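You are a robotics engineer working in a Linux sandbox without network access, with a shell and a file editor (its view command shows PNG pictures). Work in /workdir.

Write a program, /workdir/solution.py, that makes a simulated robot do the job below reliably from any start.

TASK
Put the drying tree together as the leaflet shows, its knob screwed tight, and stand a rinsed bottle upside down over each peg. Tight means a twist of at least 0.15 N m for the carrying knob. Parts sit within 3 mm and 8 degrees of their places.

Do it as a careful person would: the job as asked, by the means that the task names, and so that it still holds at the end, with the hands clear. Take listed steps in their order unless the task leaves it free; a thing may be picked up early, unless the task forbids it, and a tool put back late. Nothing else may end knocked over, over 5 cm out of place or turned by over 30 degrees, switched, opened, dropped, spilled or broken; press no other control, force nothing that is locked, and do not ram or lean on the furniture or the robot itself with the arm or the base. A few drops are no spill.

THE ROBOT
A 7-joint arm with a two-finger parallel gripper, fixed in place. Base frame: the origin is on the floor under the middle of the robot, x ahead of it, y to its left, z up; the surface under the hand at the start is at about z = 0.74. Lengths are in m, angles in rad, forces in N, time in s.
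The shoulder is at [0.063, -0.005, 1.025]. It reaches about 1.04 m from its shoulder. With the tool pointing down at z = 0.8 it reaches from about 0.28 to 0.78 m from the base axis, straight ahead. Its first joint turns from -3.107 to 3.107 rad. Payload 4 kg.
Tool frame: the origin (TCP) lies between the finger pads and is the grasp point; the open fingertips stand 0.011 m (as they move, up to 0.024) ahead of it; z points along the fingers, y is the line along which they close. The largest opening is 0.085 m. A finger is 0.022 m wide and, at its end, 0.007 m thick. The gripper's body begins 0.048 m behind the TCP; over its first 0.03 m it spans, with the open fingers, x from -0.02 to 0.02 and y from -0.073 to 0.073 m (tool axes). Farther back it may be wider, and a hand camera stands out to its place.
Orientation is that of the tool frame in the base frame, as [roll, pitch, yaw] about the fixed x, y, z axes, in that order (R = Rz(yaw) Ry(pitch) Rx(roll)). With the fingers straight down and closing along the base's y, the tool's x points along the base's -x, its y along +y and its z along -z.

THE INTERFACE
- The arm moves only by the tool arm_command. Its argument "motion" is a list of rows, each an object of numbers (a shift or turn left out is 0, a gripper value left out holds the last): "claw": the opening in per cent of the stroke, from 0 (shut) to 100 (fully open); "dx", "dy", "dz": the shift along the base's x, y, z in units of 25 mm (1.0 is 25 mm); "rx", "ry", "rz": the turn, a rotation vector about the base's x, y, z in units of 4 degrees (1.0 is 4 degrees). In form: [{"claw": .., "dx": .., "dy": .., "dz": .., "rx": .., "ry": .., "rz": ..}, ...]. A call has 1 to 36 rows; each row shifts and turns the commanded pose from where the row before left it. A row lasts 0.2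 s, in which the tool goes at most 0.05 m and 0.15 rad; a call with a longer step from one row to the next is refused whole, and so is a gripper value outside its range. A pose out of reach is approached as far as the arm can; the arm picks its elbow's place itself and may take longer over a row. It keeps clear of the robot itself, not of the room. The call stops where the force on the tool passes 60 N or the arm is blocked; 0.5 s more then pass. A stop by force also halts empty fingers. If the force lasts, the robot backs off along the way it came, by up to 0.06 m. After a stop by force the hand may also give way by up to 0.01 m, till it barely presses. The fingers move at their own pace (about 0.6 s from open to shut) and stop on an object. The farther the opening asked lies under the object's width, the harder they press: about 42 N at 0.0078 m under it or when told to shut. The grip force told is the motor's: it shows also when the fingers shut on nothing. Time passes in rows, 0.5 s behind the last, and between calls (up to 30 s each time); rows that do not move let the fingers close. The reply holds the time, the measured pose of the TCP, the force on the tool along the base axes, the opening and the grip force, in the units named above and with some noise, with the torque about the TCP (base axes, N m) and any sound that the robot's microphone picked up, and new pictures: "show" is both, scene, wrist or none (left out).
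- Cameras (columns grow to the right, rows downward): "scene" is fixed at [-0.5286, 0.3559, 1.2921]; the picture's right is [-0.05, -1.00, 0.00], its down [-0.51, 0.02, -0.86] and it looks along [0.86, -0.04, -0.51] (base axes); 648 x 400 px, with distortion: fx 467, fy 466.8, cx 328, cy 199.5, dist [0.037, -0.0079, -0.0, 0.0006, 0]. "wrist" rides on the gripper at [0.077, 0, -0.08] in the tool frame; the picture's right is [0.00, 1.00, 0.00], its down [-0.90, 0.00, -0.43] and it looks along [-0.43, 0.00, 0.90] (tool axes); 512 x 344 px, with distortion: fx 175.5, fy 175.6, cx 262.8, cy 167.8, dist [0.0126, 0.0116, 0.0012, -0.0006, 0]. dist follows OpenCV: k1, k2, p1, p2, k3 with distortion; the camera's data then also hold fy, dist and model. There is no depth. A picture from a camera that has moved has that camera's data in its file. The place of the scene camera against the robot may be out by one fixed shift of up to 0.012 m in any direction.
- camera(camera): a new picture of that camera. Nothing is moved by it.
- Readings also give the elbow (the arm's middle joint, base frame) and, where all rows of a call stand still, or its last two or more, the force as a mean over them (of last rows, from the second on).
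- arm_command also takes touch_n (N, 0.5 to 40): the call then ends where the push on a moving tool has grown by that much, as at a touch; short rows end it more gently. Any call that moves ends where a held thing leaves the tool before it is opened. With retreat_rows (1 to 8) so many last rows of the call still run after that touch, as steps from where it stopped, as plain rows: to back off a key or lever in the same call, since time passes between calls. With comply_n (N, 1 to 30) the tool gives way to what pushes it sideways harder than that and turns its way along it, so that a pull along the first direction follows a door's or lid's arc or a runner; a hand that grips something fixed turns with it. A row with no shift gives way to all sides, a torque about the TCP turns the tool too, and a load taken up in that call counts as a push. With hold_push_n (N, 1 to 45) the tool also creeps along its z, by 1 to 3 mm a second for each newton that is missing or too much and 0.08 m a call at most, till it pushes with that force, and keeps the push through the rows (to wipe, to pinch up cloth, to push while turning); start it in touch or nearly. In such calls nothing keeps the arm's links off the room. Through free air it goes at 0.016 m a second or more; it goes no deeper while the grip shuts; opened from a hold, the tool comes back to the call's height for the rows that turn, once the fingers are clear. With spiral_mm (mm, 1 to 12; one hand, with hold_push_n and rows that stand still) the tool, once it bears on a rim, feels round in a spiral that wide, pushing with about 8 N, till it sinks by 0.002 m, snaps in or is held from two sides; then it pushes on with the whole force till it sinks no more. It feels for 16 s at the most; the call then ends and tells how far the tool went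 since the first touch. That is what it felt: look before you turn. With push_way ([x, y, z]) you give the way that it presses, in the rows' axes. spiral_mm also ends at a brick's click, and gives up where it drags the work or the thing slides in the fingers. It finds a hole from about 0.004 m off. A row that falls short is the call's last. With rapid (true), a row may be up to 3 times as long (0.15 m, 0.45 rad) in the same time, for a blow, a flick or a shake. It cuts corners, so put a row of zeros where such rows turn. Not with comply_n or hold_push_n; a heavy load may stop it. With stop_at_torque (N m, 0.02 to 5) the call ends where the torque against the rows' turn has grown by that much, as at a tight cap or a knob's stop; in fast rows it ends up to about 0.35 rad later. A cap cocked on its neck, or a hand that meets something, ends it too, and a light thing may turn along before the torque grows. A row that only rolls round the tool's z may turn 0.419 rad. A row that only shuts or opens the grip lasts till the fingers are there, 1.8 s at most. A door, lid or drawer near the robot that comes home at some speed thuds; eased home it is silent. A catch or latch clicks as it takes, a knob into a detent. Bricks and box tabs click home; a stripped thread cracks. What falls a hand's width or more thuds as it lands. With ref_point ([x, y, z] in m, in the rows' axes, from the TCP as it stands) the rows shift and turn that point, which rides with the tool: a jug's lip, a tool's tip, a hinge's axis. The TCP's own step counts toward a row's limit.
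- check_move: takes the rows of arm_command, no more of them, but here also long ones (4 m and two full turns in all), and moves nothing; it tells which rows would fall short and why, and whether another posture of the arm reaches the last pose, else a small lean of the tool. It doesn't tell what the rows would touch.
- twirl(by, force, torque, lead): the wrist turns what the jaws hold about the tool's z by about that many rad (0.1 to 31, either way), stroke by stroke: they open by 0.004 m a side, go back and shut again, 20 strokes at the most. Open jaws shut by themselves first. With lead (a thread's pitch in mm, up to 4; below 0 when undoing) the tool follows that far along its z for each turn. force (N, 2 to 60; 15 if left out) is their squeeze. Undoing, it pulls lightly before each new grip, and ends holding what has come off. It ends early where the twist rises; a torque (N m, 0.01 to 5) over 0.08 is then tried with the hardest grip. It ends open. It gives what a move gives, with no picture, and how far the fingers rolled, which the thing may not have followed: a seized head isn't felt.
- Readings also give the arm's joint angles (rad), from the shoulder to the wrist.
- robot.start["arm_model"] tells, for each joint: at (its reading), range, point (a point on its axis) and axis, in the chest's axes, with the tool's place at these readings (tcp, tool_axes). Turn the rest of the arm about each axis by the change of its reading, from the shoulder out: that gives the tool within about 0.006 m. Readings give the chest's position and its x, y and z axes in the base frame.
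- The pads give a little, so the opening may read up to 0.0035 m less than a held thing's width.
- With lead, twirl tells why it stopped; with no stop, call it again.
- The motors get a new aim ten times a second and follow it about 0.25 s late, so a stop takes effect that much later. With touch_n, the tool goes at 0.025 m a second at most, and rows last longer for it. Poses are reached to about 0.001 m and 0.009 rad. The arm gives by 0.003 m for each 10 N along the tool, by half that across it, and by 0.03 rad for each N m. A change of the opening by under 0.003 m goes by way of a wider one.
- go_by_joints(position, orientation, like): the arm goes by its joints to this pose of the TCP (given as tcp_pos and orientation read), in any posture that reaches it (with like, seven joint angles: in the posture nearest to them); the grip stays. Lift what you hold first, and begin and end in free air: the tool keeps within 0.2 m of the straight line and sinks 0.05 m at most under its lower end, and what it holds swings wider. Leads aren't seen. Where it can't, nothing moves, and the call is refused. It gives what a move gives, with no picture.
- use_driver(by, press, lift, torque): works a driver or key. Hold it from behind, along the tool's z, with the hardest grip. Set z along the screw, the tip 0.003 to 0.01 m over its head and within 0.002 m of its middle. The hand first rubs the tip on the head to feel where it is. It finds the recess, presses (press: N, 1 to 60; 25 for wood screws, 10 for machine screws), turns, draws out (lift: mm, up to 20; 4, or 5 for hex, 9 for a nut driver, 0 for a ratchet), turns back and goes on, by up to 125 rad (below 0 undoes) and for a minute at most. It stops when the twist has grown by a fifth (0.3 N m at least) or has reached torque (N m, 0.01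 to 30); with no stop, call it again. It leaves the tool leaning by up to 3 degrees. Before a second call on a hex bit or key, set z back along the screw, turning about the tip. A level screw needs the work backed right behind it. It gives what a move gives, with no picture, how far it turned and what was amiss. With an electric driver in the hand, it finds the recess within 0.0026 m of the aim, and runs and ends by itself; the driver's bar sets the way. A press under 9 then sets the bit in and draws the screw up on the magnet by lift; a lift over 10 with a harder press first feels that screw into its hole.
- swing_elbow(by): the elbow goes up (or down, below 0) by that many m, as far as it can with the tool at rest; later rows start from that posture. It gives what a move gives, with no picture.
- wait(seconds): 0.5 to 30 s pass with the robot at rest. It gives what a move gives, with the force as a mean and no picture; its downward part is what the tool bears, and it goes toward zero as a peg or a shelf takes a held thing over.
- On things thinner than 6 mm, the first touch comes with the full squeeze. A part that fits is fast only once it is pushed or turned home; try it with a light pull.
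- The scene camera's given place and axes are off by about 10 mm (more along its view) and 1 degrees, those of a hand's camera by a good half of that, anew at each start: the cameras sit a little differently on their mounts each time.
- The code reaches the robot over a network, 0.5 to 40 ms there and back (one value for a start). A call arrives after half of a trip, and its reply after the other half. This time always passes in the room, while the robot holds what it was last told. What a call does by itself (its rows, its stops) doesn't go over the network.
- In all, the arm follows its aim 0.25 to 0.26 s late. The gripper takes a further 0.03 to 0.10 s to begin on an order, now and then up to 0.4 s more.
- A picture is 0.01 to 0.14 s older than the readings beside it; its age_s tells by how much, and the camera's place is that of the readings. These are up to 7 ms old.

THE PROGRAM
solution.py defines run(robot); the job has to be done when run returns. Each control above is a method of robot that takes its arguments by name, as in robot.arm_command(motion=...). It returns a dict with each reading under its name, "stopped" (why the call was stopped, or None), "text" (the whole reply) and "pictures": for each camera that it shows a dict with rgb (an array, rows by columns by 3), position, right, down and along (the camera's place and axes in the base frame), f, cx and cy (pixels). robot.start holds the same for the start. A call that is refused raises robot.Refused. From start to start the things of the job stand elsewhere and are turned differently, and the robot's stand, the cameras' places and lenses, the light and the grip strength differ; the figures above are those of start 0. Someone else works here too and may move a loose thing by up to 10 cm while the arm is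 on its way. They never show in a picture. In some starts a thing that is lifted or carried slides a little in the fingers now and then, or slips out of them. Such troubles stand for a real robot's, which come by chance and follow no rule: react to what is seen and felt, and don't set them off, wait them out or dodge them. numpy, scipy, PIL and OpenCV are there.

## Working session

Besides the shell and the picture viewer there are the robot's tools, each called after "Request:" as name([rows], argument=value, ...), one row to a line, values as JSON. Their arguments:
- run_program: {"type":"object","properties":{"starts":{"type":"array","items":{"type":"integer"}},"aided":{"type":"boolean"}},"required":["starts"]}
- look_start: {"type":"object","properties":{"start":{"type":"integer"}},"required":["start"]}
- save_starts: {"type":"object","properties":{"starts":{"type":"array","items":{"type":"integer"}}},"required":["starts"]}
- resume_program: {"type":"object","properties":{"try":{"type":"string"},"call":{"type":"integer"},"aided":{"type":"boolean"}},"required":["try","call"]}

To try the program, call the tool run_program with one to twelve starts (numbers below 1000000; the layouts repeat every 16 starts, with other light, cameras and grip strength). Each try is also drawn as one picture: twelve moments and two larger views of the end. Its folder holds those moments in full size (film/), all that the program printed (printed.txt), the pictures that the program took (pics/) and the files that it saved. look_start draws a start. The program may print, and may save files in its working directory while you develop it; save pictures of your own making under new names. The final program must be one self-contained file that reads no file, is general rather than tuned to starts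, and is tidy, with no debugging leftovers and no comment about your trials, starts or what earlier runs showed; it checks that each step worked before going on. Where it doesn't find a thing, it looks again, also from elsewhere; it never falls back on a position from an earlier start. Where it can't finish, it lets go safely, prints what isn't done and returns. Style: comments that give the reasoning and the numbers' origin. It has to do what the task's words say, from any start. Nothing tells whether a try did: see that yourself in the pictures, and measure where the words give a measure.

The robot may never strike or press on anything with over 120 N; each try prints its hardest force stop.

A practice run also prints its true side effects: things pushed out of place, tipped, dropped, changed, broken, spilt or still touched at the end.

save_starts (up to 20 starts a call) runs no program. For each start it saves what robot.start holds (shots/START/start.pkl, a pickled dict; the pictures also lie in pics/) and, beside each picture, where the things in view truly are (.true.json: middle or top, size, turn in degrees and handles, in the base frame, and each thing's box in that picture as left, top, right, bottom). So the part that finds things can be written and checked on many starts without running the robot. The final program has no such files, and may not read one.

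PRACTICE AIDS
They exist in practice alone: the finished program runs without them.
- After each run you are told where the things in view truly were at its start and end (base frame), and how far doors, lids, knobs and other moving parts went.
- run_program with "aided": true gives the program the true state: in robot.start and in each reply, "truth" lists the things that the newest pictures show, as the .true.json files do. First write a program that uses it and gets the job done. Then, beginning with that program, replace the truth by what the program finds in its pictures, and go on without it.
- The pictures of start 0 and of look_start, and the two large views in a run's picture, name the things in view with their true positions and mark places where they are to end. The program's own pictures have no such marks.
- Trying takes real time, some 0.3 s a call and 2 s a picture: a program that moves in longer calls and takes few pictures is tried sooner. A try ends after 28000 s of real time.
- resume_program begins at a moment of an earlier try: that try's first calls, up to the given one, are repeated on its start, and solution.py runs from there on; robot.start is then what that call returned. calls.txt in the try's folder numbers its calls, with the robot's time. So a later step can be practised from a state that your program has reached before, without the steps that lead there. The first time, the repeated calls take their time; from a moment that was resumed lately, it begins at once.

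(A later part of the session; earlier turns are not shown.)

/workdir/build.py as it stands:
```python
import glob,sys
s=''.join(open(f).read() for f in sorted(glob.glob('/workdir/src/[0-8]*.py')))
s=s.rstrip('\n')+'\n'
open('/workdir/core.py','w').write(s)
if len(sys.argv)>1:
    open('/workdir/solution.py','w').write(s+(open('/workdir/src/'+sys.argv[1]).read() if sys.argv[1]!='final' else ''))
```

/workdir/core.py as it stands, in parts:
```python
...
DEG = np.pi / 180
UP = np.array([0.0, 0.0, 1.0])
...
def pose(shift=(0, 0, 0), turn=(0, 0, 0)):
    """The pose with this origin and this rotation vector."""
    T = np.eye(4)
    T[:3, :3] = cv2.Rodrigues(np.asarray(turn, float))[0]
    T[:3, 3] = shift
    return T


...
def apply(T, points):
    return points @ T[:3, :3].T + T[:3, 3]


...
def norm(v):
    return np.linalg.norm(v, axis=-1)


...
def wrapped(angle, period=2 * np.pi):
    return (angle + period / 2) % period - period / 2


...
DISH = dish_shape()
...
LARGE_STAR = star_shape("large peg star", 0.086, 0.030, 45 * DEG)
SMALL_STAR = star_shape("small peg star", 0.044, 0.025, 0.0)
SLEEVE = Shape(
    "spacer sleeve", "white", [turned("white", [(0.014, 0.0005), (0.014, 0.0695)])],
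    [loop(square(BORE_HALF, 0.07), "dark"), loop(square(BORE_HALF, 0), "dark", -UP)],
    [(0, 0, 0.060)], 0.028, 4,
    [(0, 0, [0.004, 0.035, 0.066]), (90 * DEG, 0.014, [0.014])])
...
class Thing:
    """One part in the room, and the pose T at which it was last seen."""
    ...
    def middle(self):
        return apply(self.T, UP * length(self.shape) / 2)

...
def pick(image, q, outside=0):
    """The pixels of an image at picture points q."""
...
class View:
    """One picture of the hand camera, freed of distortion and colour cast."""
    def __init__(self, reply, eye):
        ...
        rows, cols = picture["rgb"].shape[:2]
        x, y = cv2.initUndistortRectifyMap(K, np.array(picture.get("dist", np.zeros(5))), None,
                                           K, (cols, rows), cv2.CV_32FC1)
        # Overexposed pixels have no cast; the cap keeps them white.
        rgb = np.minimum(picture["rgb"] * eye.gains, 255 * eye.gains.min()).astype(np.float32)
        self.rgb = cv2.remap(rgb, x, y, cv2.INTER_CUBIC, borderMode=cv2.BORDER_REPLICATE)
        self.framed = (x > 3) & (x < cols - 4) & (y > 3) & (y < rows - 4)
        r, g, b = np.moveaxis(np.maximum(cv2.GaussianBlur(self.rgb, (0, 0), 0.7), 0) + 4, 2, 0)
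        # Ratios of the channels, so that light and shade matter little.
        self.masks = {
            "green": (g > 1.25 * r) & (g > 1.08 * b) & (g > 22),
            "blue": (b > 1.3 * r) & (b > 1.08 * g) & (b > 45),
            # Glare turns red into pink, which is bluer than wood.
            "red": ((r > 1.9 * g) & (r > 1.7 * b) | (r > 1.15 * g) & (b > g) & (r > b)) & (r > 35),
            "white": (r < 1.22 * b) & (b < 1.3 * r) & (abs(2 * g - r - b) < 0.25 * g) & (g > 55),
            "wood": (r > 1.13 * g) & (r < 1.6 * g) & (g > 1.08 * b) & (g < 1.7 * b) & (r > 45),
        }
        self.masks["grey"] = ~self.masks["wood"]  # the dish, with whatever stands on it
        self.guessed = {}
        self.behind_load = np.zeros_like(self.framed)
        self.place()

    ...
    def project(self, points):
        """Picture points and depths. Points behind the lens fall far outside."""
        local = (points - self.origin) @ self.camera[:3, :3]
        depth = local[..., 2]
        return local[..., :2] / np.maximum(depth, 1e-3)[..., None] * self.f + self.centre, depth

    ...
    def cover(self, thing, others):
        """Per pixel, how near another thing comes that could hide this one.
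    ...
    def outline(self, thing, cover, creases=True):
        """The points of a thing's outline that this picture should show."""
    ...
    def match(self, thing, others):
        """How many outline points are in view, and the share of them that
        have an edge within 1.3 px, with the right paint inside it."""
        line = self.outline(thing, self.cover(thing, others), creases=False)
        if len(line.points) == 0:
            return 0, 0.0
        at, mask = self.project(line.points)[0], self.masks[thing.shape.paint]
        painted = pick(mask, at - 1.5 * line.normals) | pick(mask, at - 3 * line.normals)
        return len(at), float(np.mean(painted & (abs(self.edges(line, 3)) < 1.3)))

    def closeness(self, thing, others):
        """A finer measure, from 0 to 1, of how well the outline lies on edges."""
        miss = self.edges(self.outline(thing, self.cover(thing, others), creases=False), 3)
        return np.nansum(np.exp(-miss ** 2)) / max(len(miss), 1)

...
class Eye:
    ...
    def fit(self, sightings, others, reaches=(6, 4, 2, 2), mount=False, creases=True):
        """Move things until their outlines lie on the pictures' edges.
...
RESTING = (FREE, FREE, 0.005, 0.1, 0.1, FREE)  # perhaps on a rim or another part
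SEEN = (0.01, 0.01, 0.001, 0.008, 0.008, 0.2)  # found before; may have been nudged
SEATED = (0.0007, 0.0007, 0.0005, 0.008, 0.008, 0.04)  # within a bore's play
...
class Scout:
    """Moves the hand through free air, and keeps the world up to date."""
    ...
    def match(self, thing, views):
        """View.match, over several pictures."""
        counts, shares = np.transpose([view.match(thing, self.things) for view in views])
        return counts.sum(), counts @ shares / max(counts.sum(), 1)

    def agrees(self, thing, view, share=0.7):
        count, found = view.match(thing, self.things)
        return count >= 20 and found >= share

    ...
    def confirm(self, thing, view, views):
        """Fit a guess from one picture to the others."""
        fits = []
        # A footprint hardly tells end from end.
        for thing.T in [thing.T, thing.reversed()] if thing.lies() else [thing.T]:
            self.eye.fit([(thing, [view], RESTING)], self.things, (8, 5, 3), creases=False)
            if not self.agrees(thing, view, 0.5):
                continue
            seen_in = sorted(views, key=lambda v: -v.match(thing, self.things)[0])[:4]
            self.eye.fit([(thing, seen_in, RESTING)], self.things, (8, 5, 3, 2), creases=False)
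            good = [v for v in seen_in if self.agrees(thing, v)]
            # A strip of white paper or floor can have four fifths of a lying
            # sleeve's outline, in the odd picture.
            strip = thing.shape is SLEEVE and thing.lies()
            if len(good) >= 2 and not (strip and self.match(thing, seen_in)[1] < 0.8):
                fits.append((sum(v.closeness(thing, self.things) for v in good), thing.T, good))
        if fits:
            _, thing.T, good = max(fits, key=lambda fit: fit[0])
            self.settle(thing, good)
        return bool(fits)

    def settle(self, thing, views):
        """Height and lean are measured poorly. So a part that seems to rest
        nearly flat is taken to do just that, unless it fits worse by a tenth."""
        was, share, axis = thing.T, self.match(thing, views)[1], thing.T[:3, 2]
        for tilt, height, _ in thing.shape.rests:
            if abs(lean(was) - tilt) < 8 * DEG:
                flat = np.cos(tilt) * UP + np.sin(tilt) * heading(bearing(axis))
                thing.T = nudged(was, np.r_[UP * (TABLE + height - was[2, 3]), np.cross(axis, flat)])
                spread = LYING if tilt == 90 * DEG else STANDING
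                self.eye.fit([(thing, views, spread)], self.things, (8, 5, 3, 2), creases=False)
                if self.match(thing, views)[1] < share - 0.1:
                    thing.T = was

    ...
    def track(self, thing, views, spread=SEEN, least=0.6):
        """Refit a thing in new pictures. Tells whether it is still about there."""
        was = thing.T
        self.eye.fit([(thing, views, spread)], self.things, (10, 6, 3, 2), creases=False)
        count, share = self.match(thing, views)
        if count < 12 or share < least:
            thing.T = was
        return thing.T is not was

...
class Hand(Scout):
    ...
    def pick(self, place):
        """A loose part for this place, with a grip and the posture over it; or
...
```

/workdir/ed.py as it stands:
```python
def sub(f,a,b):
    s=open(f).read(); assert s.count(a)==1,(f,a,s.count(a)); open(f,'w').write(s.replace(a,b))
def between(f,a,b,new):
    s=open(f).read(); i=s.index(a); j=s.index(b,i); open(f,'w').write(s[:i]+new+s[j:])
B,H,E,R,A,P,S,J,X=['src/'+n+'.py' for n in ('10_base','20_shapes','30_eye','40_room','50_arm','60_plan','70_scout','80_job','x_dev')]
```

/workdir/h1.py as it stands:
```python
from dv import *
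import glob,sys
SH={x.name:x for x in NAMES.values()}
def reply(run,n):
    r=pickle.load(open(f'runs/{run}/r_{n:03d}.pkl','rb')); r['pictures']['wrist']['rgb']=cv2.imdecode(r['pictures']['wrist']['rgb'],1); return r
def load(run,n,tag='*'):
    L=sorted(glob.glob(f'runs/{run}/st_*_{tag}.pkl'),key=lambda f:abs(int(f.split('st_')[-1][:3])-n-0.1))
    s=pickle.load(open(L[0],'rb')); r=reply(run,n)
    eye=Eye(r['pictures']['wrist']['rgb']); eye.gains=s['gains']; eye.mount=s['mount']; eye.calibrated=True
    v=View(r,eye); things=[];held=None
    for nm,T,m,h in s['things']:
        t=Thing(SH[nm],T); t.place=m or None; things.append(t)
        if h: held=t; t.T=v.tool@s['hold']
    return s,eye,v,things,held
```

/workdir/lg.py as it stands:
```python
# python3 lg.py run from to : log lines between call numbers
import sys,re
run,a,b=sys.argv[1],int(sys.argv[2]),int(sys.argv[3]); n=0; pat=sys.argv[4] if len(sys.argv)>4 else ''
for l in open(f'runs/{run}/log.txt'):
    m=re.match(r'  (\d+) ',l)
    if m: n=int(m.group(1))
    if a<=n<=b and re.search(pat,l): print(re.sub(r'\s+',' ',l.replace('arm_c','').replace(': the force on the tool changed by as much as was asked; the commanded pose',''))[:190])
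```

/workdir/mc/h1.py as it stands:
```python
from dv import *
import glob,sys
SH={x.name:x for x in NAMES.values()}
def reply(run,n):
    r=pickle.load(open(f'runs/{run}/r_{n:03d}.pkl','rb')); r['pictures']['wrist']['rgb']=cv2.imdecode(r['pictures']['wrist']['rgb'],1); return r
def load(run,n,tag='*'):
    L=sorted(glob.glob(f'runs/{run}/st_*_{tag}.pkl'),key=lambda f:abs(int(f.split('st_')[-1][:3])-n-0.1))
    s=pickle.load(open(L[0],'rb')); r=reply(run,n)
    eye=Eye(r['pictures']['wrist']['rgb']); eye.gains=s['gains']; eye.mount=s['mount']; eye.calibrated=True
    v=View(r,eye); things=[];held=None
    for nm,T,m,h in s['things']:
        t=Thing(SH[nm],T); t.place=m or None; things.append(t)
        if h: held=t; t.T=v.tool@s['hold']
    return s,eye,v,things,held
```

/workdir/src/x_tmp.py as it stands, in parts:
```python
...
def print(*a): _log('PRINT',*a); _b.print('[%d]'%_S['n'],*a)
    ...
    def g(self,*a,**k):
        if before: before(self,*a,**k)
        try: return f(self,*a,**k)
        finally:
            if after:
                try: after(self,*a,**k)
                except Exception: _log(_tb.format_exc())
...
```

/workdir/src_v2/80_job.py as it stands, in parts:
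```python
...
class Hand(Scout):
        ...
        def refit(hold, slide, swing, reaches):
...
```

View /workdir/v/m1.png

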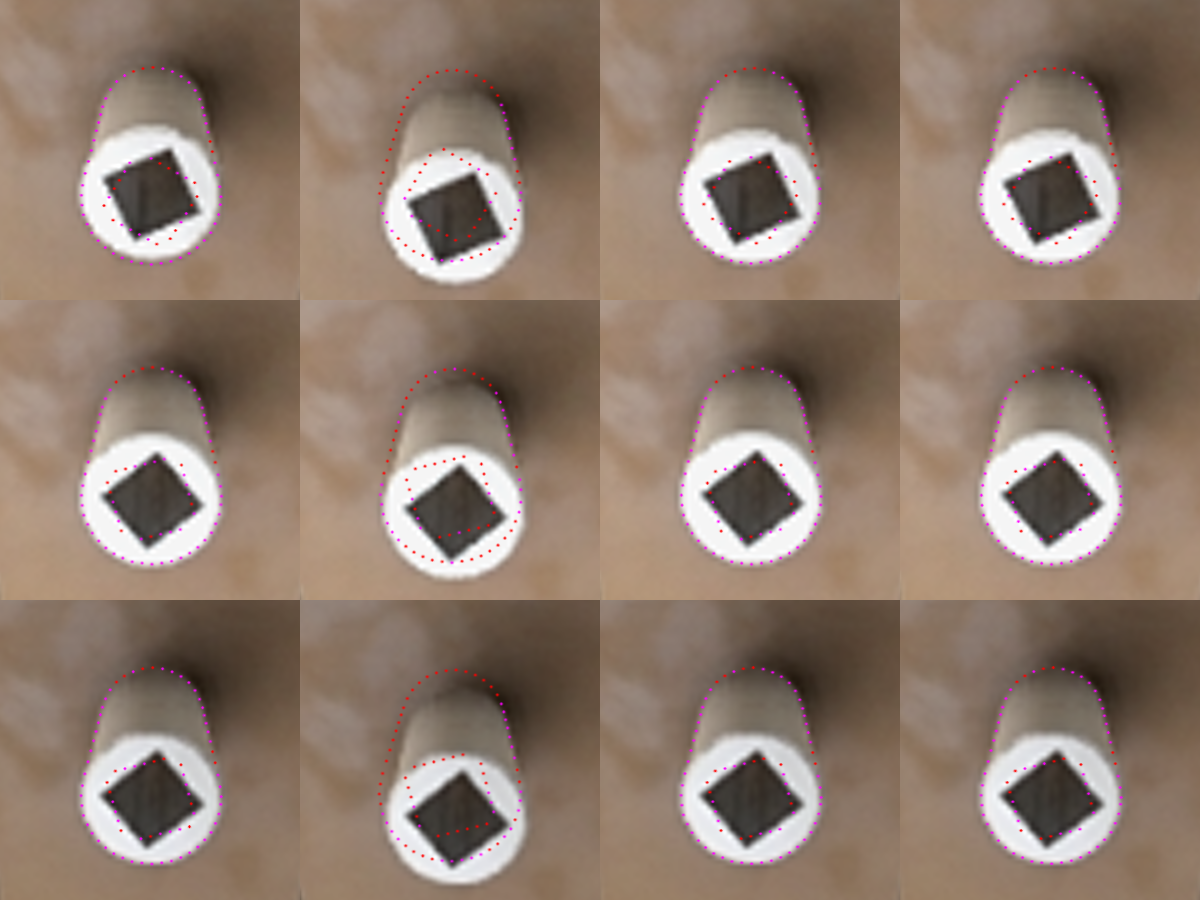

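```bash
cd /workdir && grep -h "TRACK spacer" runs/01[1-4]*/log.txt | grep -v off | awk '{print $NF}' | cut -d/ -f2 | sort -n | tr '\n' ' '; echo; grep -h "TRACK spacer" runs/01[1-4]*/log.txt | grep off | grep -o ' [0-9]*/[0-9.]* off' | tr -d 'of\n'; echo; python3 - <<'E'
from h1 import *
import re
rows=[]
for run in sorted(glob.glob('runs/01[24]_*')):
    n=0; last=None
    for l in open(run+'/log.txt'):
        m=re.match(r'  (\d+) ',l)
        if m and ' pic ' in l: n=int(m.group(1))
        if l.startswith('  TRACK spacer') and 'off' not in l:
            s,eye,v,things,held=load(run[5:],n,'track'); t=[t for t in things if t.shape is SLEEVE][0]
            line=v.outline(t,v.cover(t,things),False); at=v.project(line.points)[0]; rb=v.rgb[...,0]/(v.rgb[...,2]+1e-3)
            a=pick(rb,at-3*line.normals); b=pick(rb,at+4*line.normals)
            print(run[5:],n,'in',np.percentile(a,[50,75,90,97]),'out',np.percentile(b,[3,10,50]),v.match(t,things),round(v.closeness(t,things),2))
E
```

```text
0.02 0.02 0.20 0.32 0.69 0.70 0.73 0.73 0.78 0.81 0.81 0.81 0.87 0.88 0.91 0.93 0.95 0.95 0.95 0.95 0.95 0.96 0.96 0.97 0.98 0.98 0.98 0.98 0.98 0.98 0.98 1.00 1.00 1.00 1.00 1.00 1.00 1.00 1.00 1.00 1.00 1.00 1.00 1.00 1.00 1.00 1.00 1.00 1.00 1.00 1.00 1.00 1.00 1.00 1.00 1.00 1.00 
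 24/0.96  20/1.00  12/1.00  19/0.84  10/1.00  11/0.82  13/0.85  12/0.75  18/1.00  16/0.88  16/0.81  20/1.00  20/0.45  16/1.00  16/0.62  18/0.61  16/0.75  19/0.79  16/0.88  19/1.00  14/0.79  19/1.00  13/0.38  13/0.92  20/1.00  16/0.69  17/1.00  13/1.00  13/1.00  20/1.00  18/0.94  20/1.00  23/0.83  12/0.92  14/0.00  15/0.67  11/1.00  16/0.75  22/0.91  16/0.06  10/0.80  13/0.92  23/1.00  17/0.12  16/0.62  18/1.00  21/0.95  17/0.00  19/1.00  23/0.83  18/1.00  14/0.00  13/0.62 
012_start16 89 in [1.02 1.09 1.14 1.17] out [1.47 1.48 1.57] (58, 1.0) 0.97
012_start17 71 in [1.04 1.16 1.17 1.18] out [1.34 1.37 1.42] (56, 0.9642857142857143) 0.91
012_start18 59 in [1.02 1.12 1.18 1.19] out [1.02 1.05 1.57] (61, 0.9508196721311475) 0.9
012_start19 59 in [1.02 1.15 1.17 1.18] out [1.31 1.36 1.45] (59, 0.9661016949152542) 0.91
012_start21 58 in [1.01 1.09 1.19 1.2 ] out [1.44 1.47 1.56] (55, 0.9454545454545454) 0.89
012_start24 54 in [1.05 1.18 1.19 1.2 ] out [1.24 1.24 1.34] (58, 0.8103448275862069) 0.76
012_start31 56 in [0.99 1.02 1.09 1.1 ] out [1.44 1.44 1.54] (58, 1.0) 0.98
012_start4 54 in [1.03 1.05 1.08 1.09] out [1.23 1.6  1.66] (65, 1.0) 0.98
012_start43 54 in [1.03 1.04 1.11 1.14] out [1.06 1.08 1.56] (67, 1.0) 0.97
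012_start6 55 in [1.05 1.12 1.13 1.14] out [1.45 1.47 1.53] (59, 1.0) 0.94
012_start7 78 in [1.08 1.22 1.28 1.29] out [1.05 1.07 1.51] (70, 0.7285714285714285) 0.88
012_start9 56 in [1.   1.02 1.03 1.04] out [1.55 1.57 1.65] (56, 1.0) 0.98
014_start0 68 in [1.05 1.14 1.16 1.17] out [1.36 1.38 1.48] (59, 1.0) 0.93
014_start0 98 in [1.03 1.14 1.16 1.17] out [1.3  1.31 1.39] (59, 1.0) 0.94
014_start1 54 in [1.01 1.09 1.12 1.13] out [1.45 1.46 1.55] (56, 1.0) 0.96
014_start10 64 in [1.05 1.21 1.24 1.26] out [0.99 1.   1.49] (64, 0.78125) 0.78
014_start11 54 in [1.03 1.09 1.19 1.21] out [1.05 1.06 1.53] (64, 0.984375) 0.94
014_start11 81 in [1.03 1.05 1.13 1.16] out [1.45 1.47 1.59] (78, 0.9487179487179487) 0.94
014_start11 102 in [1.02 1.08 1.23 1.25] out [1.44 1.44 1.47] (45, 0.8666666666666667) 0.92
014_start2 94 in [1.   1.07 1.17 1.18] out [1.01 1.01 1.52] (63, 0.9841269841269841) 0.94
014_start3 57 in [1.06 1.15 1.17 1.18] out [1.17 1.21 1.31] (60, 0.95) 0.9
014_start3 85 in [1.04 1.12 1.19 1.2 ] out [1.43 1.48 1.56] (101, 0.9801980198019802) 0.96
014_start3 104 in [1.   1.24 1.26 1.29] out [1.27 1.3  1.39] (54, 0.6851851851851852) 0.66
014_start3 113 in [1.   1.22 1.26 1.29] out [1.27 1.29 1.38] (54, 0.8148148148148148) 0.8
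014_start3 123 in [0.99 1.21 1.27 1.3 ] out [1.28 1.31 1.38] (54, 0.8148148148148148) 0.84
014_start3 132 in [1.   1.25 1.28 1.3 ] out [1.31 1.32 1.4 ] (54, 0.7037037037037037) 0.88
014_start4 54 in [1.03 1.05 1.09 1.1 ] out [1.28 1.6  1.67] (65, 1.0) 0.98
014_start5 70 in [1.01 1.07 1.15 1.16] out [1.46 1.48 1.56] (57, 0.9824561403508771) 0.9
014_start6 53 in [1.11 1.13 1.14 1.15] out [1.33 1.36 1.43] (59, 0.9830508474576272) 0.95
014_start6 82 in [1.   1.   1.01 1.02] out [0.94 0.95 1.59] (71, 1.0) 0.85
014_start6 102 in [1.03 1.11 1.13 1.17] out [1.5  1.51 1.58] (59, 1.0) 0.93
014_start7 70 in [1.09 1.22 1.26 1.28] out [1.06 1.07 1.5 ] (70, 0.7285714285714285) 0.87
014_start8 54 in [1.01 1.04 1.11 1.13] out [1.43 1.45 1.52] (57, 1.0) 0.97
014_start9 55 in [1.01 1.02 1.04 1.04] out [1.55 1.57 1.63] (56, 1.0) 0.98
014_start9 83 in [1.01 1.02 1.02 1.03] out [1.06 1.07 1.59] (80, 1.0) 0.93
014_start9 104 in [1.06 1.2  1.22 1.24] out [1.42 1.43 1.48] (56, 0.9464285714285714) 0.89
```

```bash
cd /workdir && python3 - <<'E'
from ed import *
sub(E,'''        self.masks["grey"] = ~self.masks["wood"]  # the dish, with whatever stands on it
''','''        # What may lie just inside a part's outline: anything that stands on the
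        # dish, and white that the wood's light has tinted by up to a third.
        self.insides = {**self.masks, "grey": ~self.masks["wood"],
                        "white": (r < 1.33 * b) & (b < 1.3 * r) & even & (g > 55)}
''')
sub(E,'''            "white": (r < 1.22 * b) & (b < 1.3 * r) & (abs(2 * g - r - b) < 0.25 * g) & (g > 55),
''','''            "white": (r < 1.22 * b) & (b < 1.3 * r) & even & (g > 55),
''')
sub(E,'''        # Ratios of the channels, so that light and shade matter little.
''','''        # Ratios of the channels, so that light and shade matter little.
        even = abs(2 * g - r - b) < 0.25 * g
''')
sub(E,"self.masks[thing.shape.paint]\n        painted","self.insides[thing.shape.paint]\n        painted")
sub(S,'''    def agrees(self''','''    def refit(self, thing, views, spread):
        """Fit a thing to edges up to 10 px off, and to near ones only, since a
        sleeve's dark bore can draw its outline off. The closer fit stays."""
        was, fits = thing.T, []
        for reaches in ((10, 6, 3, 2), (4, 3, 2)):
            thing.T = was
            self.eye.fit([(thing, views, spread)], self.things, reaches, creases=False)
            fits.append((sum(view.closeness(thing, self.things) for view in views), thing.T))
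        thing.T = max(fits, key=lambda fit: fit[0])[1]

    def agrees(self''')
sub(S,"self.eye.fit([(thing, views, spread)], self.things, (8, 5, 3, 2), creases=False)","self.refit(thing, views, spread)")
sub(S,"        self.eye.fit([(thing, views, spread)], self.things, (10, 6, 3, 2), creases=False)\n","        self.refit(thing, views, spread)\n")
sub(S,"            self.eye.fit([(thing, seen_in, RESTING)], self.things, (8, 5, 3, 2), creases=False)\n","            self.refit(thing, seen_in, RESTING)\n")
E
python3 build.py; grep -h "TRACK spacer" runs/01[1-4]*/log.txt | grep off | awk 'NF>16' | cut -c1-150; grep -h "TRACK" runs/01[24]*/log.txt | grep off | grep -v spacer | grep -E '/0\.[0-6]' | cut -c1-150 | head -40
```

```text
  TRACK spacer [ 0.3 -0.5 -1.8] lean 0.9/0 yaw -1.1 14/0.79 18/0.83 13/0.85 off [ 0.1  0.1 -1.8]
  TRACK spacer [-0.2  0.7  0.1] lean 0.0/0 yaw -0.5 18/0.83 21/0.71 16/0.81 off [ 0.  0. -0.]
  TRACK spacer [ 5.1 -0.9 -1.7] lean 8.5/0 yaw -0.6 10/0.90 23/0.61 20/0.45 off [ 4.8 -0.6 -1.5]
  TRACK spacer [ 0.3  0.5 -0.1] lean 0.0/0 yaw 1.6 14/1.00 18/0.83 16/0.62 off [-0. -0. -0.]
  TRACK spacer [ 1.5 -1.7  0. ] lean 2.3/0 yaw -1.4 12/1.00 18/0.61 16/0.75 off [ 0.8 -0.9 -0. ]
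  TRACK spacer [-1.4  0.2  0. ] lean 0.0/0 yaw 0.2 11/1.00 18/0.78 16/0.88 off [-0.  0. -0.]
  TRACK spacer [0.2 0.3 0. ] lean 0.0/0 yaw 1.3 17/1.00 17/0.35 13/0.92 off [ 0.2  0.  -0. ]
  TRACK spacer [-0.8  0.8  0. ] lean 0.0/0 yaw -0.7 20/1.00 off [ 0.1  0.  -0. ]
  TRACK spacer [ 0.8 -0.7  0. ] lean 0.0/0 yaw 1.5 17/1.00 off [-0.1  0.   0. ]
  TRACK spacer [-0.1 -0.2  0. ] lean 0.0/0 yaw -0.9 12/0.92 off [ 0.  -0.1  0. ]
  TRACK spacer [-349.6  180.3   51.9] lean 0.0/0 yaw 11.6 12/0.08 20/0.15 14/0.00 off [-0.2 -0.1  0. ]
  TRACK spacer [-0.7  0.6 -0. ] lean 0.2/0 yaw -1.1 11/1.00 19/0.95 16/0.75 off [-0.4 -0.4 -0. ]
  TRACK spacer [-132.3 -134.7   73.1] lean 0.0/90 yaw 26.4 13/0.23 18/0.22 16/0.06 off [-0.2 -0.4  0. ]
  TRACK spacer [-0.7 -0.4 -0. ] lean 0.2/0 yaw -1.6 11/1.00 19/0.74 13/0.92 off [-0.5 -0.1  0. ]
  TRACK spacer [-205.1   87.9   73.1] lean 0.0/90 yaw 3.6 16/0.00 20/0.20 17/0.12 off [0.2 0.1 0. ]
  TRACK spacer [ 0.5 -0.1 -0.2] lean 0.0/0 yaw -1.2 18/1.00 off [ 0.1 -0.1  0. ]
  TRACK spacer [-105.3   92.1   63.9] lean 0.0/74 yaw -2.6 16/0.06 21/0.14 17/0.00 off [ 0.3  0.2 -0. ]
  TRACK spacer [-211.9 -139.4   71. ] lean 0.0/88 yaw -27.2 14/0.00 19/0.21 14/0.00 off [ 0.  -0.2  0. ]
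  TRACK bottle [-0.8 -0.  -1.2] lean 0.1/180 59/0.75 7/1.00 0/0.00 off [-0.2  0.4 -0.2]
  TRACK bottle [-1.4 -0.4 -0.4] lean 0.2/180 0/0.00 0/0.00 58/0.84 off [-1.9  0.8  0. ]
  TRACK bottle [ 0.2  0.4 -0.9] lean 0.1/180 124/0.69 off [ 0.8 -0.6 -0.6]
  TRACK bottle [ 0.6  0.1 -0.5] lean 0.1/180 48/0.62 47/0.77 57/0.98 off [-0.1  0.5 -0.2]
  TRACK bottle [ 0.6 -0.2 -0.5] lean 0.2/180 53/0.96 40/0.88 65/0.63 off [-0.1  0.1 -0.2]
  TRACK bottle [-0.1 -0.1 -1.5] lean 0.2/180 0/0.00 12/1.00 59/0.88 off [-0.1 -0.4 -1.4]
  TRACK bottle [-0.1  0.1 -0.9] lean 0.1/180 58/0.93 0/0.00 0/0.00 off [ 0.6 -0.8 -0.6]
  TRACK bottle [-0.9 -0.  -1.2] lean 0.2/180 0/0.00 0/0.00 55/0.85 off [ 0.4  0.6 -0.3]
  TRACK bottle [-0.8 -0.5 -0.3] lean 0.2/180 54/0.89 0/0.00 0/0.00 off [ 0.9  1.3 -0.3]
  TRACK bottle [-0.   0.5 -0.3] lean 0.3/180 62/0.69 60/0.80 73/0.96 off [-0.3 -0.4  0.2]
  TRACK bottle [-0.  -0.1 -0.6] lean 0.2/180 61/0.84 0/0.00 0/0.00 off [ 0.1  1.1 -0.3]
  TRACK bottle [ 0.8  0.9 -0.8] lean 0.2/180 0/0.00 16/1.00 62/0.89 off [1.9 0.5 0.3]
  TRACK bottle [-0.3 -0.4 -0.5] lean 0.1/180 21/0.62 off [-0.  -0.9 -0.1]
  TRACK bottle [ 0.4  0.4 -0.8] lean 0.0/180 42/0.83 59/0.69 13/1.00 off [ 1.2  1.3 -0.7]
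  TRACK bottle [-0.1  0.9 -0.7] lean 0.1/180 50/0.92 48/0.92 70/0.63 off [ 2.5 -0.8 -0. ]
  TRACK bottle [ 0.5  0.4 -0.6] lean 0.1/180 55/0.53 60/0.80 76/0.99 off [ 1.2  0.2 -0.3]
  TRACK bottle [-0.1  0.2 -1.4] lean 0.0/180 0/0.00 0/0.00 59/0.88 off [ 0.6 -0.3 -0.1]
  TRACK bottle [-0.5 -0.2 -0.9] lean 0.4/180 57/0.89 0/0.00 0/0.00 off [-1.1 -2.1 -0.3]
  TRACK bottle [ 0.2  0.3 -0.7] lean 0.1/180 38/0.89 74/0.69 39/1.00 off [-0.3  2.9 -0.2]
  TRACK bottle [-0.5  0.4 -0.5] lean 0.2/180 43/0.60 off [ 1.6  0.3 -1. ]
  TRACK bottle [-0.1 -0.5 -0.6] lean 0.2/180 35/1.00 76/0.68 43/0.93 off [-0.2 -1.6  0.1]
  TRACK bottle [-0.6 -0.3 -0.5] lean 0.2/180 50/0.60 76/0.92 76/1.00 off [ 0.3 -0.9 -0.3]
  TRACK bottle [-1.3 -0.1 -0.6] lean 0.3/180 57/1.00 0/0.00 0/0.00 off [ 1.  -0.5 -1.1]
  TRACK bottle [-0.7 -0.3 -0.9] lean 0.2/180 0/0.00 15/0.73 61/0.82 off [-0.  -0.7 -0.6]
  TRACK bottle [ 0.2 -0.6 -0.4] lean 0.2/180 64/0.67 49/0.86 58/0.98 off [ 1.4  1.9 -0.5]
  TRACK bottle [-0.8 -0.5 -1.3] lean 0.1/180 0/0.00 0/0.00 58/0.79 off [-0.3 -0.1 -0.8]
  TRACK bottle [-0.3 -1.3 -0.7] lean 0.4/180 58/0.90 0/0.00 0/0.00 off [ 0.8  1.7 -1.2]
  TRACK bottle [ 0.5  0.3 -0.6] lean 0.2/180 44/0.68 52/0.81 61/0.92 off [ 0.8 -0.2  0.8]
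  TRACK bottle [ 0.4  0.5 -0.1] lean 0.4/180 59/0.98 50/1.00 62/0.69 off [ 0.8 -0.2  1.3]
  TRACK bottle [-0.4 -0.2 -1.5] lean 0.2/180 60/0.85 0/0.00 0/0.00 off [ 2.1 -1.3 -0.8]
  TRACK bottle [ 0.3 -0.2 -0.7] lean 0.2/180 39/0.97 69/0.68 40/0.97 off [-0.5  0.7  0.6]
  TRACK bottle [ 0.3  0.1 -0.6] lean 0.1/180 57/0.60 71/0.85 75/0.99 off [1.1 1.2 0.8]
  TRACK bottle [-0.3  0.5 -0.6] lean 0.0/180 0/0.00 16/0.94 62/0.74 off [-1.4 -2.  -0.6]
  TRACK bottle [ 1.2 -3.3 -0.6] lean 0.0/180 13/0.46 off [0. 0. 0.]
  TRACK bottle [ 0.6 -0.6 -0.7] lean 0.1/180 44/0.86 60/0.65 11/1.00 off [-0.  -1.2 -0.2]
  TRACK bottle [ 0.5 -0.9 -0.5] lean 0.4/180 61/0.98 52/0.94 70/0.67 off [-0.9  2.3  0.1]
  TRACK bottle [-0.2 -0.9 -2. ] lean 0.0/180 58/0.81 0/0.00 0/0.00 off [ 0.1  0.5 -0.3]
  TRACK bottle [-0.9 -0.8 -1. ] lean 0.4/180 0/0.00 0/0.00 59/0.90 off [-1.6 -0.5 -0. ]
  TRACK bottle [-0.1 -0.2 -0.9] lean 0.3/180 39/1.00 58/0.55 40/0.97 off [ 0.4 -1.2 -0.1]
  TRACK bottle [-0.4  0.1 -0.2] lean 0.2/180 57/0.61 43/0.79 59/0.98 off [ 1.8  2.2 -0.6]
```

```bash
cd /workdir && cat > t18.py <<'E'
from h1 import *
import re
for run in sorted(glob.glob('runs/01[24]_*')):
    pics=[]; out=[]
    for l in open(run+'/log.txt'):
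        m=re.match(r'  (\d+) ',l)
        if m and ' pic ' in l: pics.append(int(m.group(1)))
        if l.startswith('  TRACK spacer'):
            old=re.findall(r' (\d+/\d\.\d\d)',l); ns=pics[-len(old):]
            s,eye,v,things,held=load(run[5:],ns[-1],'track'); V=[View(reply(run[5:],n),eye) for n in ns]
            sc=Scout.__new__(Scout); sc.eye=eye; sc.things=things; d=[t for t in things if t.shape is DISH][0]
            L=[t for t in things if t.shape is SLEEVE]
            if not L: L=[Thing(SLEEVE,d.T@pose(UP*.052))]
            t=L[0]
            if 'off' in l: t.T=d.T@pose(UP*.052)
            T0=t.T; ok=sc.track(t,V,SEATED if 'off' in l else SEEN,.5)
            out.append(('P ' if 'off' in l else 'L ')+','.join(old)+' -> %d/%.2f'%sc.match(t,V)+' %.1f'%(norm(t.middle()-Thing(SLEEVE,T0).middle())*1e3)+('' if ok else ' NO'))
    print(run[5:],' | '.join(out))
E
python3 t18.py
```

```text
012_start16 L 58/1.00 -> 58/1.00 0.0 | P 19/1.00 -> 19/1.00 0.2
012_start17 L 56/0.96 -> 56/0.96 0.1 | P 13/0.38 -> 13/0.38 0.0 NO | P 17/1.00,17/0.35,13/0.92 -> 47/0.74 0.2
012_start18 L 61/0.95 -> 61/0.97 0.1 | P 20/1.00 -> 20/1.00 0.1
012_start19 L 59/0.97 -> 59/0.97 0.0 | P 16/0.69 -> 16/0.69 0.3
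012_start21 L 55/0.95 -> 55/0.95 0.1 | P 17/1.00 -> 17/1.00 0.1
012_start24 L 58/0.81 -> 58/0.81 0.2 | P 13/1.00 -> 13/1.00 0.2
012_start31 L 58/1.00 -> 58/1.00 0.0 | P 13/1.00 -> 13/1.00 0.6
012_start4 L 65/1.00 -> 65/1.00 0.1 | P 20/1.00 -> 20/1.00 0.1
012_start43 L 67/1.00 -> 67/1.00 0.2 | P 18/0.94 -> 18/0.94 0.1
012_start6 L 59/1.00 -> 59/1.00 0.1 | P 20/1.00 -> 20/1.00 0.2
012_start7 L 70/0.73 -> 70/0.93 0.1 | P 23/0.83 -> 23/0.83 0.1
012_start9 L 56/1.00 -> 56/1.00 0.1 | P 12/0.92 -> 12/0.92 0.1
014_start0 L 59/1.00 -> 59/1.00 0.1 | P 12/0.08,20/0.15,14/0.00 -> 47/0.06 0.0 NO | L 59/1.00 -> 58/1.00 0.2 | P 15/0.67 -> 15/0.67 0.2
014_start1 L 56/1.00 -> 56/1.00 0.0 | P 11/1.00 -> 11/1.00 0.0 NO | P 11/1.00,19/0.95,16/0.75 -> 46/0.89 0.6
014_start10 L 64/0.78 -> 64/0.88 0.1 | P 22/0.91 -> 22/0.91 0.3
014_start11 L 64/0.98 -> 63/0.98 0.1 | P 13/0.23,18/0.22,16/0.06 -> 48/0.10 0.0 NO | L 78/0.95 -> 78/0.95 0.0 | L 45/0.87 -> 45/0.96 0.1 | P 10/0.80 -> 10/0.80 0.0 NO | P 11/1.00,19/0.74,13/0.92 -> 43/0.86 0.5
014_start2 L 63/0.98 -> 63/0.97 0.2 | P 23/1.00 -> 23/1.00 0.2
014_start3 L 60/0.95 -> 60/0.93 0.1 | P 16/0.00,20/0.20,17/0.12 -> 53/0.11 0.0 NO | L 101/0.98 -> 101/0.98 0.0 | L 54/0.69 -> 53/0.85 1.0 | L 54/0.81 -> 54/0.91 0.5 | L 54/0.81 -> 54/0.89 0.2 | L 54/0.70 -> 54/0.93 0.2 | P 16/0.62 -> 16/0.62 0.0
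014_start4 L 65/1.00 -> 65/1.00 0.0 | P 18/1.00 -> 18/1.00 0.2
014_start5 L 57/0.98 -> 57/0.98 0.0 | P 21/0.95 -> 21/0.95 0.0
014_start6 L 59/0.98 -> 59/0.98 0.0 | P 16/0.06,21/0.14,17/0.00 -> 54/0.09 0.0 NO | L 71/1.00 -> 71/1.00 0.2 | L 59/1.00 -> 59/1.00 0.1 | P 19/1.00 -> 19/1.00 0.3
014_start7 L 70/0.73 -> 70/0.91 0.0 | P 23/0.83 -> 23/0.83 0.4
014_start8 L 57/1.00 -> 57/1.00 0.0 | P 18/1.00 -> 18/1.00 0.1
014_start9 L 56/1.00 -> 56/1.00 0.1 | P 14/0.00,19/0.21,14/0.00 -> 50/0.06 0.0 NO | L 80/1.00 -> 80/1.00 0.6 | L 56/0.95 -> 56/0.93 0.1 | P 13/0.62 -> 13/0.62 0.1
```

```bash
cd /workdir && cat > t19.py <<'E'
# true offsets of the finished tree
from h1 import *
allv=[]
for run in sorted(glob.glob('runs/%s_*'%sys.argv[1])):
    L=sorted(glob.glob(run+'/r_*.pkl'))[-4:]; tr={}
    for f in L:
        for u in pickle.load(open(f,'rb')).get('truth',[]): tr[(u['name'],tuple(np.round(u['centre'],2)))]=u
    tr=list(tr.values()); g=lambda n:[u for u in tr if u['name']==n]
    d=g('drip dish')[0]; c=np.array(d['centre']); out=[]
    for n in ('large peg star','spacer sleeve','small peg star','carrying knob'):
        u=g(n)[0]; out.append('%.1f/%.0f'%(norm((u['centre']-c)[:2])*1e3,wrapped(u['yaw']-d['yaw'],90)))
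    out.append('|')
    for u in g('rinsed bottle'):
        b=np.array(u['centre']); sh,st=(LARGE_STAR,g('large peg star')[0]) if b[2]<.87 else (SMALL_STAR,g('small peg star')[0])
        e=min(norm((apply(pose(st['centre'],UP*st['yaw']*DEG),np.array(sh.grips))-b)[:,:2]))*1e3
        out.append('%.1f'%e); allv.append(e)
    print(run[5:],*out)
print(np.sort(allv)[-15:],np.median(allv)); print(u)
E
python3 t19.py 014; python3 t19.py 012; grep -h twirl runs/014_start0/log.txt runs/014_start4/log.txt | cut -c1-420; grep -oh "heard[^ ]*:.*" runs/014*/log.txt | sort | uniq -c
```

```text
014_start0 0.0/1 0.0/0 1.0/0 0.0/18 | 1.7 0.5 1.5 0.8 1.0 0.8 1.2 1.0
014_start1 1.0/1 1.0/2 1.0/0 0.0/17 | 1.5 1.1 1.1 1.9 1.1 0.7 1.1 0.5
014_start10 1.0/2 0.0/-4 0.0/1 131.1/-35 | 383.5 324.7 265.9 205.8 117.6 176.8 236.2 296.9
014_start11 0.0/-1 0.0/1 0.0/-1 0.0/-41 | 1.4 1.4 1.4 0.2 1.1 1.1 1.3 1.0
014_start2 1.0/0 0.0/-1 1.0/0 0.0/20 | 1.0 1.1 0.8 0.5 0.5 0.6 0.2 0.2
014_start3 0.0/-1 1.0/0 1.0/-1 0.0/39 | 2.0 2.8 0.0 1.1 2.4 1.9 0.2 1.0
014_start4 1.0/0 0.0/2 1.0/1 0.0/29 | 1.7 1.4 1.4 1.5 0.9 3.6 1.0 1.4
014_start5 1.4/1 1.4/0 0.0/-2 0.0/-16 | 1.7 1.1 2.4 2.1 2.1 1.4 1.1 2.1
014_start6 1.0/0 1.0/-1 1.0/-1 0.0/39 | 0.0 1.0 0.0 1.0 0.9 1.7 0.8 0.9
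014_start7 0.0/0 0.0/0 1.0/-1 0.0/-7 | 2.2 2.8 1.6 3.0 0.7 2.6 0.0 1.4
014_start8 0.0/0 0.0/-4 0.0/0 0.0/10 | 1.5 2.0 0.5 0.5 0.9 0.9 1.7 2.1
014_start9 0.0/-1 1.0/0 0.0/0 0.0/-8 | 2.2 2.2 0.8 1.4 0.9 0.7 2.0 2.2
[  2.36   2.39   2.65   2.83   2.83   3.01   3.6  117.61 176.84 205.82 236.15 265.88 296.91 324.69 383.5 ] 1.21721175419979
{'name': 'rinsed bottle', 'centre': [0.457, 0.282, 0.825], 'size': [0.04, 0.04, 0.11], 'yaw': 31.0, 'tilt': 180, 'foot_top_z': [0.77, 0.88]}
012_start16 0.0/2 1.0/2 0.0/2 0.0/13 | 0.9 1.0 1.0 1.3 0.8 0.2 1.5 0.9
012_start17 0.0/0 0.0/-1 0.0/0 0.0/-37 | 1.1 1.1 1.2 1.4 1.3 0.4 1.1 1.1
012_start18 0.0/1 0.0/0 0.0/-1 0.0/27 | 1.6 1.2 1.7 0.9 1.5 1.4 0.5 0.3
012_start19 0.0/2 0.0/0 0.0/1 0.0/26 | 0.5 1.9 1.0 1.3 1.2 1.0 2.2 1.0
012_start21 1.0/-2 0.0/-4 1.0/-3 0.0/21 | 1.2 1.1 2.2 173.2 1.6 1.8 1.8 0.4 2.5 2.5
012_start24 0.0/1 0.0/1 0.0/2 0.0/17 | 2.1 2.2 1.4 1.5 0.6 3.1 2.3 2.3
012_start31 0.0/1 1.0/1 0.0/1 0.0/44 | 0.9 1.8 1.1 1.3 1.8 1.4 0.8 0.9
012_start4 1.4/1 0.0/1 1.0/0 1.0/38 | 2.7 3.0 2.1 2.3 0.9 1.1 0.5 1.5
012_start43 0.0/2 0.0/3 1.0/0 0.0/13 | 1.9 3.6 2.7 0.7 0.9 0.7 0.8 2.7
012_start6 0.0/-2 1.0/-4 1.0/-2 0.0/30 | 1.0 1.0 1.4 0.9 2.4 0.2 1.0 2.0
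012_start7 1.0/-2 0.0/-2 0.0/-2 0.0/-23 | 1.1 3.1 0.8 1.0 3.0 1.2 1.4 0.1
012_start9 1.0/1 1.0/2 0.0/1 0.0/-6 | 1.9 1.4 1.0 0.8 1.0 1.5 1.4 1.0
[  2.29   2.3    2.34   2.4    2.46   2.46   2.69   2.74   2.74   2.95   3.03   3.06   3.15   3.61 173.18] 1.2067802467721855
{'name': 'rinsed bottle', 'centre': [0.458, 0.284, 0.825], 'size': [0.04, 0.04, 0.11], 'yaw': 33.0, 'tilt': 180, 'foot_top_z': [0.77, 0.88]}
  174 440s twirl    d [ 1.2  1.6 -2.1] z219.4 F [-0.02, 0.11, 0.24] w38.3  fingers rolled:16.406 strokes:6
  175 499s twirl    d [-0.2  0.1 -1.4] z218.0 F [-0.03, -0.1, -0.05] w38.3  fingers rolled:13.09 strokes:5
  176 551s twirl    d [ 0.1 -0.2 -1.6] z216.4 F [-0.21, -0.08, 0.0] w38.3 the twist at the wrist rose to the torque asked for fingers rolled:8.308 strokes:5
  189 509s twirl    d [-1.2  1.1 -3.8] z218.5 F [0.26, 0.13, 0.07] w38.5  fingers rolled:17.628 strokes:6
  190 568s twirl    d [ 0.7  0.7 -1.3] z217.2 F [-0.16, -0.06, -0.29] w38.5  fingers rolled:12.566 strokes:5
  191 620s twirl    d [-1.4 -0.6 -1.3] z215.9 F [-0.18, 0.06, -0.04] w38.5 the twist at the wrist rose to the torque asked for fingers rolled:7.854 strokes:5
      4 heard:thud
```

```bash
cd /workdir && python3 lg.py 014_start7 330 372 | cut -c1-200
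```

```text
 331 885s d [-0.2 -1.3 -1.3] res [ 0.4 -0.8 0.6 -0.1 -0. -0.1] z118.5 F [1.1, 0.0, 0.5] w51.9 
 332 889s touch d [ -0.1 0.3 -82.1] res [ 0.3 -0.5 -1.5 -0.1 -0. -0.1] z36.4 F [-0.6, 0.6, 0.3] w51.9 
 333 890s claw0 d [0. 0.1 0.2] z36.6 F [-0.11, 0.09, 0.18] w38.2 
 334 890s pic d [0.1 0. 0. ] z36.6 F [-0.31, 0.32, 0.5] w38.2 
 335 892s d [-0.5 0.9 82.4] res [-0.5 0.9 0.5 0. -0. -0.1] z119.0 F [0.4, -0.1, -1.2] w38.2 
 SEEMING [ 0.2 1.7 -1.2 -0.2 -0.1 0.9] 0.95 
PUT at [-44. 0. 7.5] slant 80 camz -0.98 
 336 896s go_by d [-117.9 104. 142.9] q [0.14, 0.66, 0.02, 1.41, -0.77, 1.51, -1.74] z261.9 F [0.4, 0.5, -0.7] w38.2 
 337 899s go_by d [-51.2 49.1 177.6] q [0.0, 0.35, -0.04, 1.85, -1.37, 1.52, -0.94] z439.5 F [0.3, 0.5, 0.2] w38.2 
 338 901s go_by d [ 0.1 -0.2 -130.6] q [0.02, 0.6, -0.02, 2.01, -1.4, 1.45, -0.54] z308.9 F [0.4, 0.0, 0.3] w38.2 
 339 902s pic d [0.1 0. 0.4] z309.3 F [-0.24, -0.13, -0.47] w38.2 
 HELD bottle [-0.7 -0.8 -0.4] lean 0.8/179 173/0.96 cl 0.94/0.95 change [ 0.6 1.6 -1.3 -0.1 -0.1 0.8] 
 TREE drip d [-1.5 0.4 -0.1] lean 0.0/0 yaw -0.2 0/0.00 small [-0.9 1.7 -0.8] lean 0.3/0 yaw 0.2 40/0.97 large [-1. 0.8 -0.3] lean 0.2/0 yaw 0.4 0/0.00 
 340 904s touch d [ -0.4 2. -25. ] res [-0.3 0.3 -0. -0.1 0.2 -0.1] z284.3 F [0.1, 0.3, -0.4] w38.2 
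 341 905s pic d [-0.1 0.1 0.1] z284.4 F [0.28, -0.21, -0.12] w38.2 
 HELD bottle [ 0.1 -0.4 -0.6] lean 0.2/179 175/0.96 cl 0.93/0.95 change [ 0.2 0.1 0.4 -0. -0.1 0. ] 
 TREE drip d [-1.5 0.4 -0.1] lean 0.0/0 yaw -0.2 0/0.00 small [-0.9 1.7 -0.8] lean 0.3/0 yaw 0.2 84/0.39 large [-1. 0.8 -0.3] lean 0.2/0 yaw 0.4 0/0.00 
 342 906s touch d [ 0.1 -1.4 -16.6] res [-0.4 -0.8 -0.8 0.1 -0.3 -0.1] z267.8 F [-0.2, -0.1, 0.1] w38.2 
 343 907s touch d [ 0.6 1.6 -6.3] res [ 0.2 0.8 -0.1 0.1 0.2 0.5] z261.5 F [-0.1, -0.8, 0.3] w38.2 
 344 908s touch d [ -0.5 -1.4 -13.2] res [-0.3 -0.6 -0.3 0. 0.2 0. ] z248.3 F [-0.4, 0.5, 0.0] w38.2 
 345 910s touch d [ 1. 0.5 -24.5] res [ 0.7 -0.1 0.7 -0.4 -0.1 -0.3] z223.8 F [-1.0, -0.2, 0.4] w38.2 
 346 912s touch d [ 0.4 0. -3. ] res [ 1.1 -0.1 1.7 0.1 -0.2 -0.2] z220.8 F [0.3, -0.4, 2.4] w38.2 
 347 912s pic d [0. 0. 0.] z220.8 F [-0.15, -0.58, 2.71] w38.2 
 HELD bottle [ 0.1 -0.5 0.3] lean 0.6/179 121/0.93 cl 0.94/0.95 change [-0.3 -0.2 -1.1 0. 0.6 -0.1] 
 TREE drip d [-1.5 0.4 -0.1] lean 0.0/0 yaw -0.2 0/0.00 small [-0.9 1.7 -0.8] lean 0.3/0 yaw 0.2 219/0.15 large [-1. 0.8 -0.3] lean 0.2/0 yaw 0.4 0/0.00 
 348 914s claw61 d [-0.4 0. -2.3] z218.5 F [-0.18, 0.15, 0.67] w52.5 
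 349 916s d [-0.4 0.1 92.3] res [-0.4 0.1 1.9 -0. -0. -0.1] z310.8 F [0.5, 0.8, -0.5] w52.5 
 350 916s pic d [ 0.1 0.1 -0.1] z310.7 F [-0.1, 0.2, 0.27] w52.5 
 TREE drip d [-1.5 0.4 -0.1] lean 0.0/0 yaw -0.2 0/0.00 small [-0.9 1.7 -0.8] lean 0.3/0 yaw 0.2 0/0.00 large [-1. 0.8 -0.3] lean 0.2/0 yaw 0.4 0/0.00 
 TRACK bottle [ 0.2 -1. -0.8] lean 0.1/180 102/1.00 off [1.5 0.1 0.1] 
TAKE bottle [232.4 481.2 763.2] lean 90 real 1084s 
 351 918s claw61 d [-0.1 0. 0. ] z310.7 F [-0.27, -0.21, 0.13] w52.5 
 352 919s go_by d [-54.2 -0.1 118.1] q [0.0, 0.39, -0.05, 2.01, -1.41, 1.63, -0.53] z428.8 F [0.1, 0.2, -0.4] w52.5 
 353 925s go_by d [ -94.8 79.8 -172.6] q [0.54, 0.69, -0.06, 1.48, -0.74, 1.57, 1.12] z256.2 F [-0.5, 0.1, -1.1] w52.5 
 354 930s go_by d [ -12. 109.1 -136.1] q [1.1, 0.98, -0.05, 0.94, -0.08, 1.54, 2.78] z120.1 F [-0.2, -0.7, 0.2] w52.5 
 355 931s pic d [-0.3 0.4 -0.2] z119.9 F [0.09, 0.18, 0.07] w52.5 
 TRACK bottle [-0.4 0.5 -1.1] lean 90.0/90 126/1.00 
 SETTLE bottle [-0.4 0.5 -1. ] lean 90.0/90 126/1.00 
 357 932s d [ 0. 0.2 -0.8] res [ 0. 0.3 -0.4 0.1 0.1 0.2] z119.1 F [0.1, -0.1, -0.1] w52.5 
 358 936s touch d [ 0.1 -1.2 -79.5] res [ 0.1 -0.9 0.1 -0.1 0.1 -0.3] z39.6 F [0.6, -0.2, 0.7] w52.5 
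 359 937s claw0 d [ 0.3 0.2 -0.1] z39.5 F [0.12, 0.02, 0.02] w40.0 
 360 938s pic d [0. 0.1 0. ] z39.5 F [0.32, -0.1, -0.1] w40.0 
 361 940s d [-0.5 -0.8 79.5] res [-0.5 -0.8 -0.1 0. 0. 0. ] z119.0 F [0.3, 0.2, -0.4] w40.0 
 SEEMING [-0.4 0.5 0.3 -0. -0.5 0.1] 0.90 
DISH SHIFTED 
PUT at [ -0. -44. 7.5] slant 70 camz -0.94 
 362 942s go_by d [-13.5 -35.6 124.8] q [1.08, 0.78, -0.11, 0.96, -0.05, 1.73, 2.75] z243.8 F [-0.2, 0.4, -0.9] w40.0 
 363 948s go_by d [ 82.5 -111.1 57.2] q [0.43, 0.57, -0.05, 1.43, -0.69, 1.6, 1.0] z301.0 F [0.4, -0.9, -0.3] w40.0 
 364 954s go_by d [ 149. -145.2 100.3] q [-0.2, 0.36, 0.02, 1.91, -1.33, 1.48, -0.75] z401.3 F [0.2, -0.5, -0.2] w40.0 
 365 956s go_by d [-21.4 91. -89.2] q [0.02, 0.51, -0.01, 1.91, -1.32, 1.32, -0.75] z312.1 F [-0.4, 0.1, -0.1] w40.0 
 366 956s pic d [ 0.1 -0.3 0. ] z312.1 F [0.21, -0.06, -0.03] w40.0 
 HELD bottle [ 0.1 0.6 -0. ] lean 0.4/179 121/0.92 cl 0.84/0.90 change [-0.2 0.1 -0.3 0.1 -0.2 -0.2] 
 TREE drip d [-25. -6.8 -0.1] lean 0.0/0 yaw -3.6 0/0.00 small [-24.3 -5.5 -0.8] lean 0.3/0 yaw -3.2 11/0.00 large [-24.5 -6.4 -0.3] lean 0.2/0 yaw -3.0 0/0.00 
 367 958s touch d [ 0.3 0. -25.1] res [-0.4 -0.7 -0. -0.1 0.3 0.3] z287.0 F [0.6, 0.3, 0.2] w40.0 
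 368 959s pic d [0.1 0. 0.2] z287.2 F [0.21, -0.12, -0.14] w40.0 
 HELD bottle [0.1 1.3 0.2] lean 0.1/180 104/0.97 cl 0.79/0.90 change [-0.7 -0.3 1.1 0.1 -0.2 -0.2] 
 TREE drip d [-25. -6.8 -0.1] lean 0.0/0 yaw -3.6 0/0.00 small [-24.3 -5.5 -0.8] lean 0.3/0 yaw -3.2 55/0.02 large [-24.5 -6.4 -0.3] lean 0.2/0 yaw -3.0 0/0.00 
 369 961s d [-0.1 1.5 25.7] res [-0.1 1.5 0.8 0. -0. 0. ] z312.9 F [-0.3, 0.1, 0.1] w40.0 
PRINT Trouble: the dish is no longer where it was 
 370 962s d [ 0.8 -0.4 66.2] res [ 0.8 -0.4 -0.9 0. 0. 0. ] z379.1 F [-0.3, -0.1, -0.8] w40.0 
 371 964s go_by d [ 5.8 -90.8 80.6] q [-0.22, 0.25, 0.0, 1.81, -1.27, 1.53, -0.96] z459.7 F [0.4, 0.0, -0.9] w40.0 
 372 967s go_by d [-65.3 71.8 -84.1] q [0.26, 0.38, -0.02, 1.39, -0.63, 1.61, -1.26] z375.6 F [0.5, 0.2, 0.1] w40.0 
```

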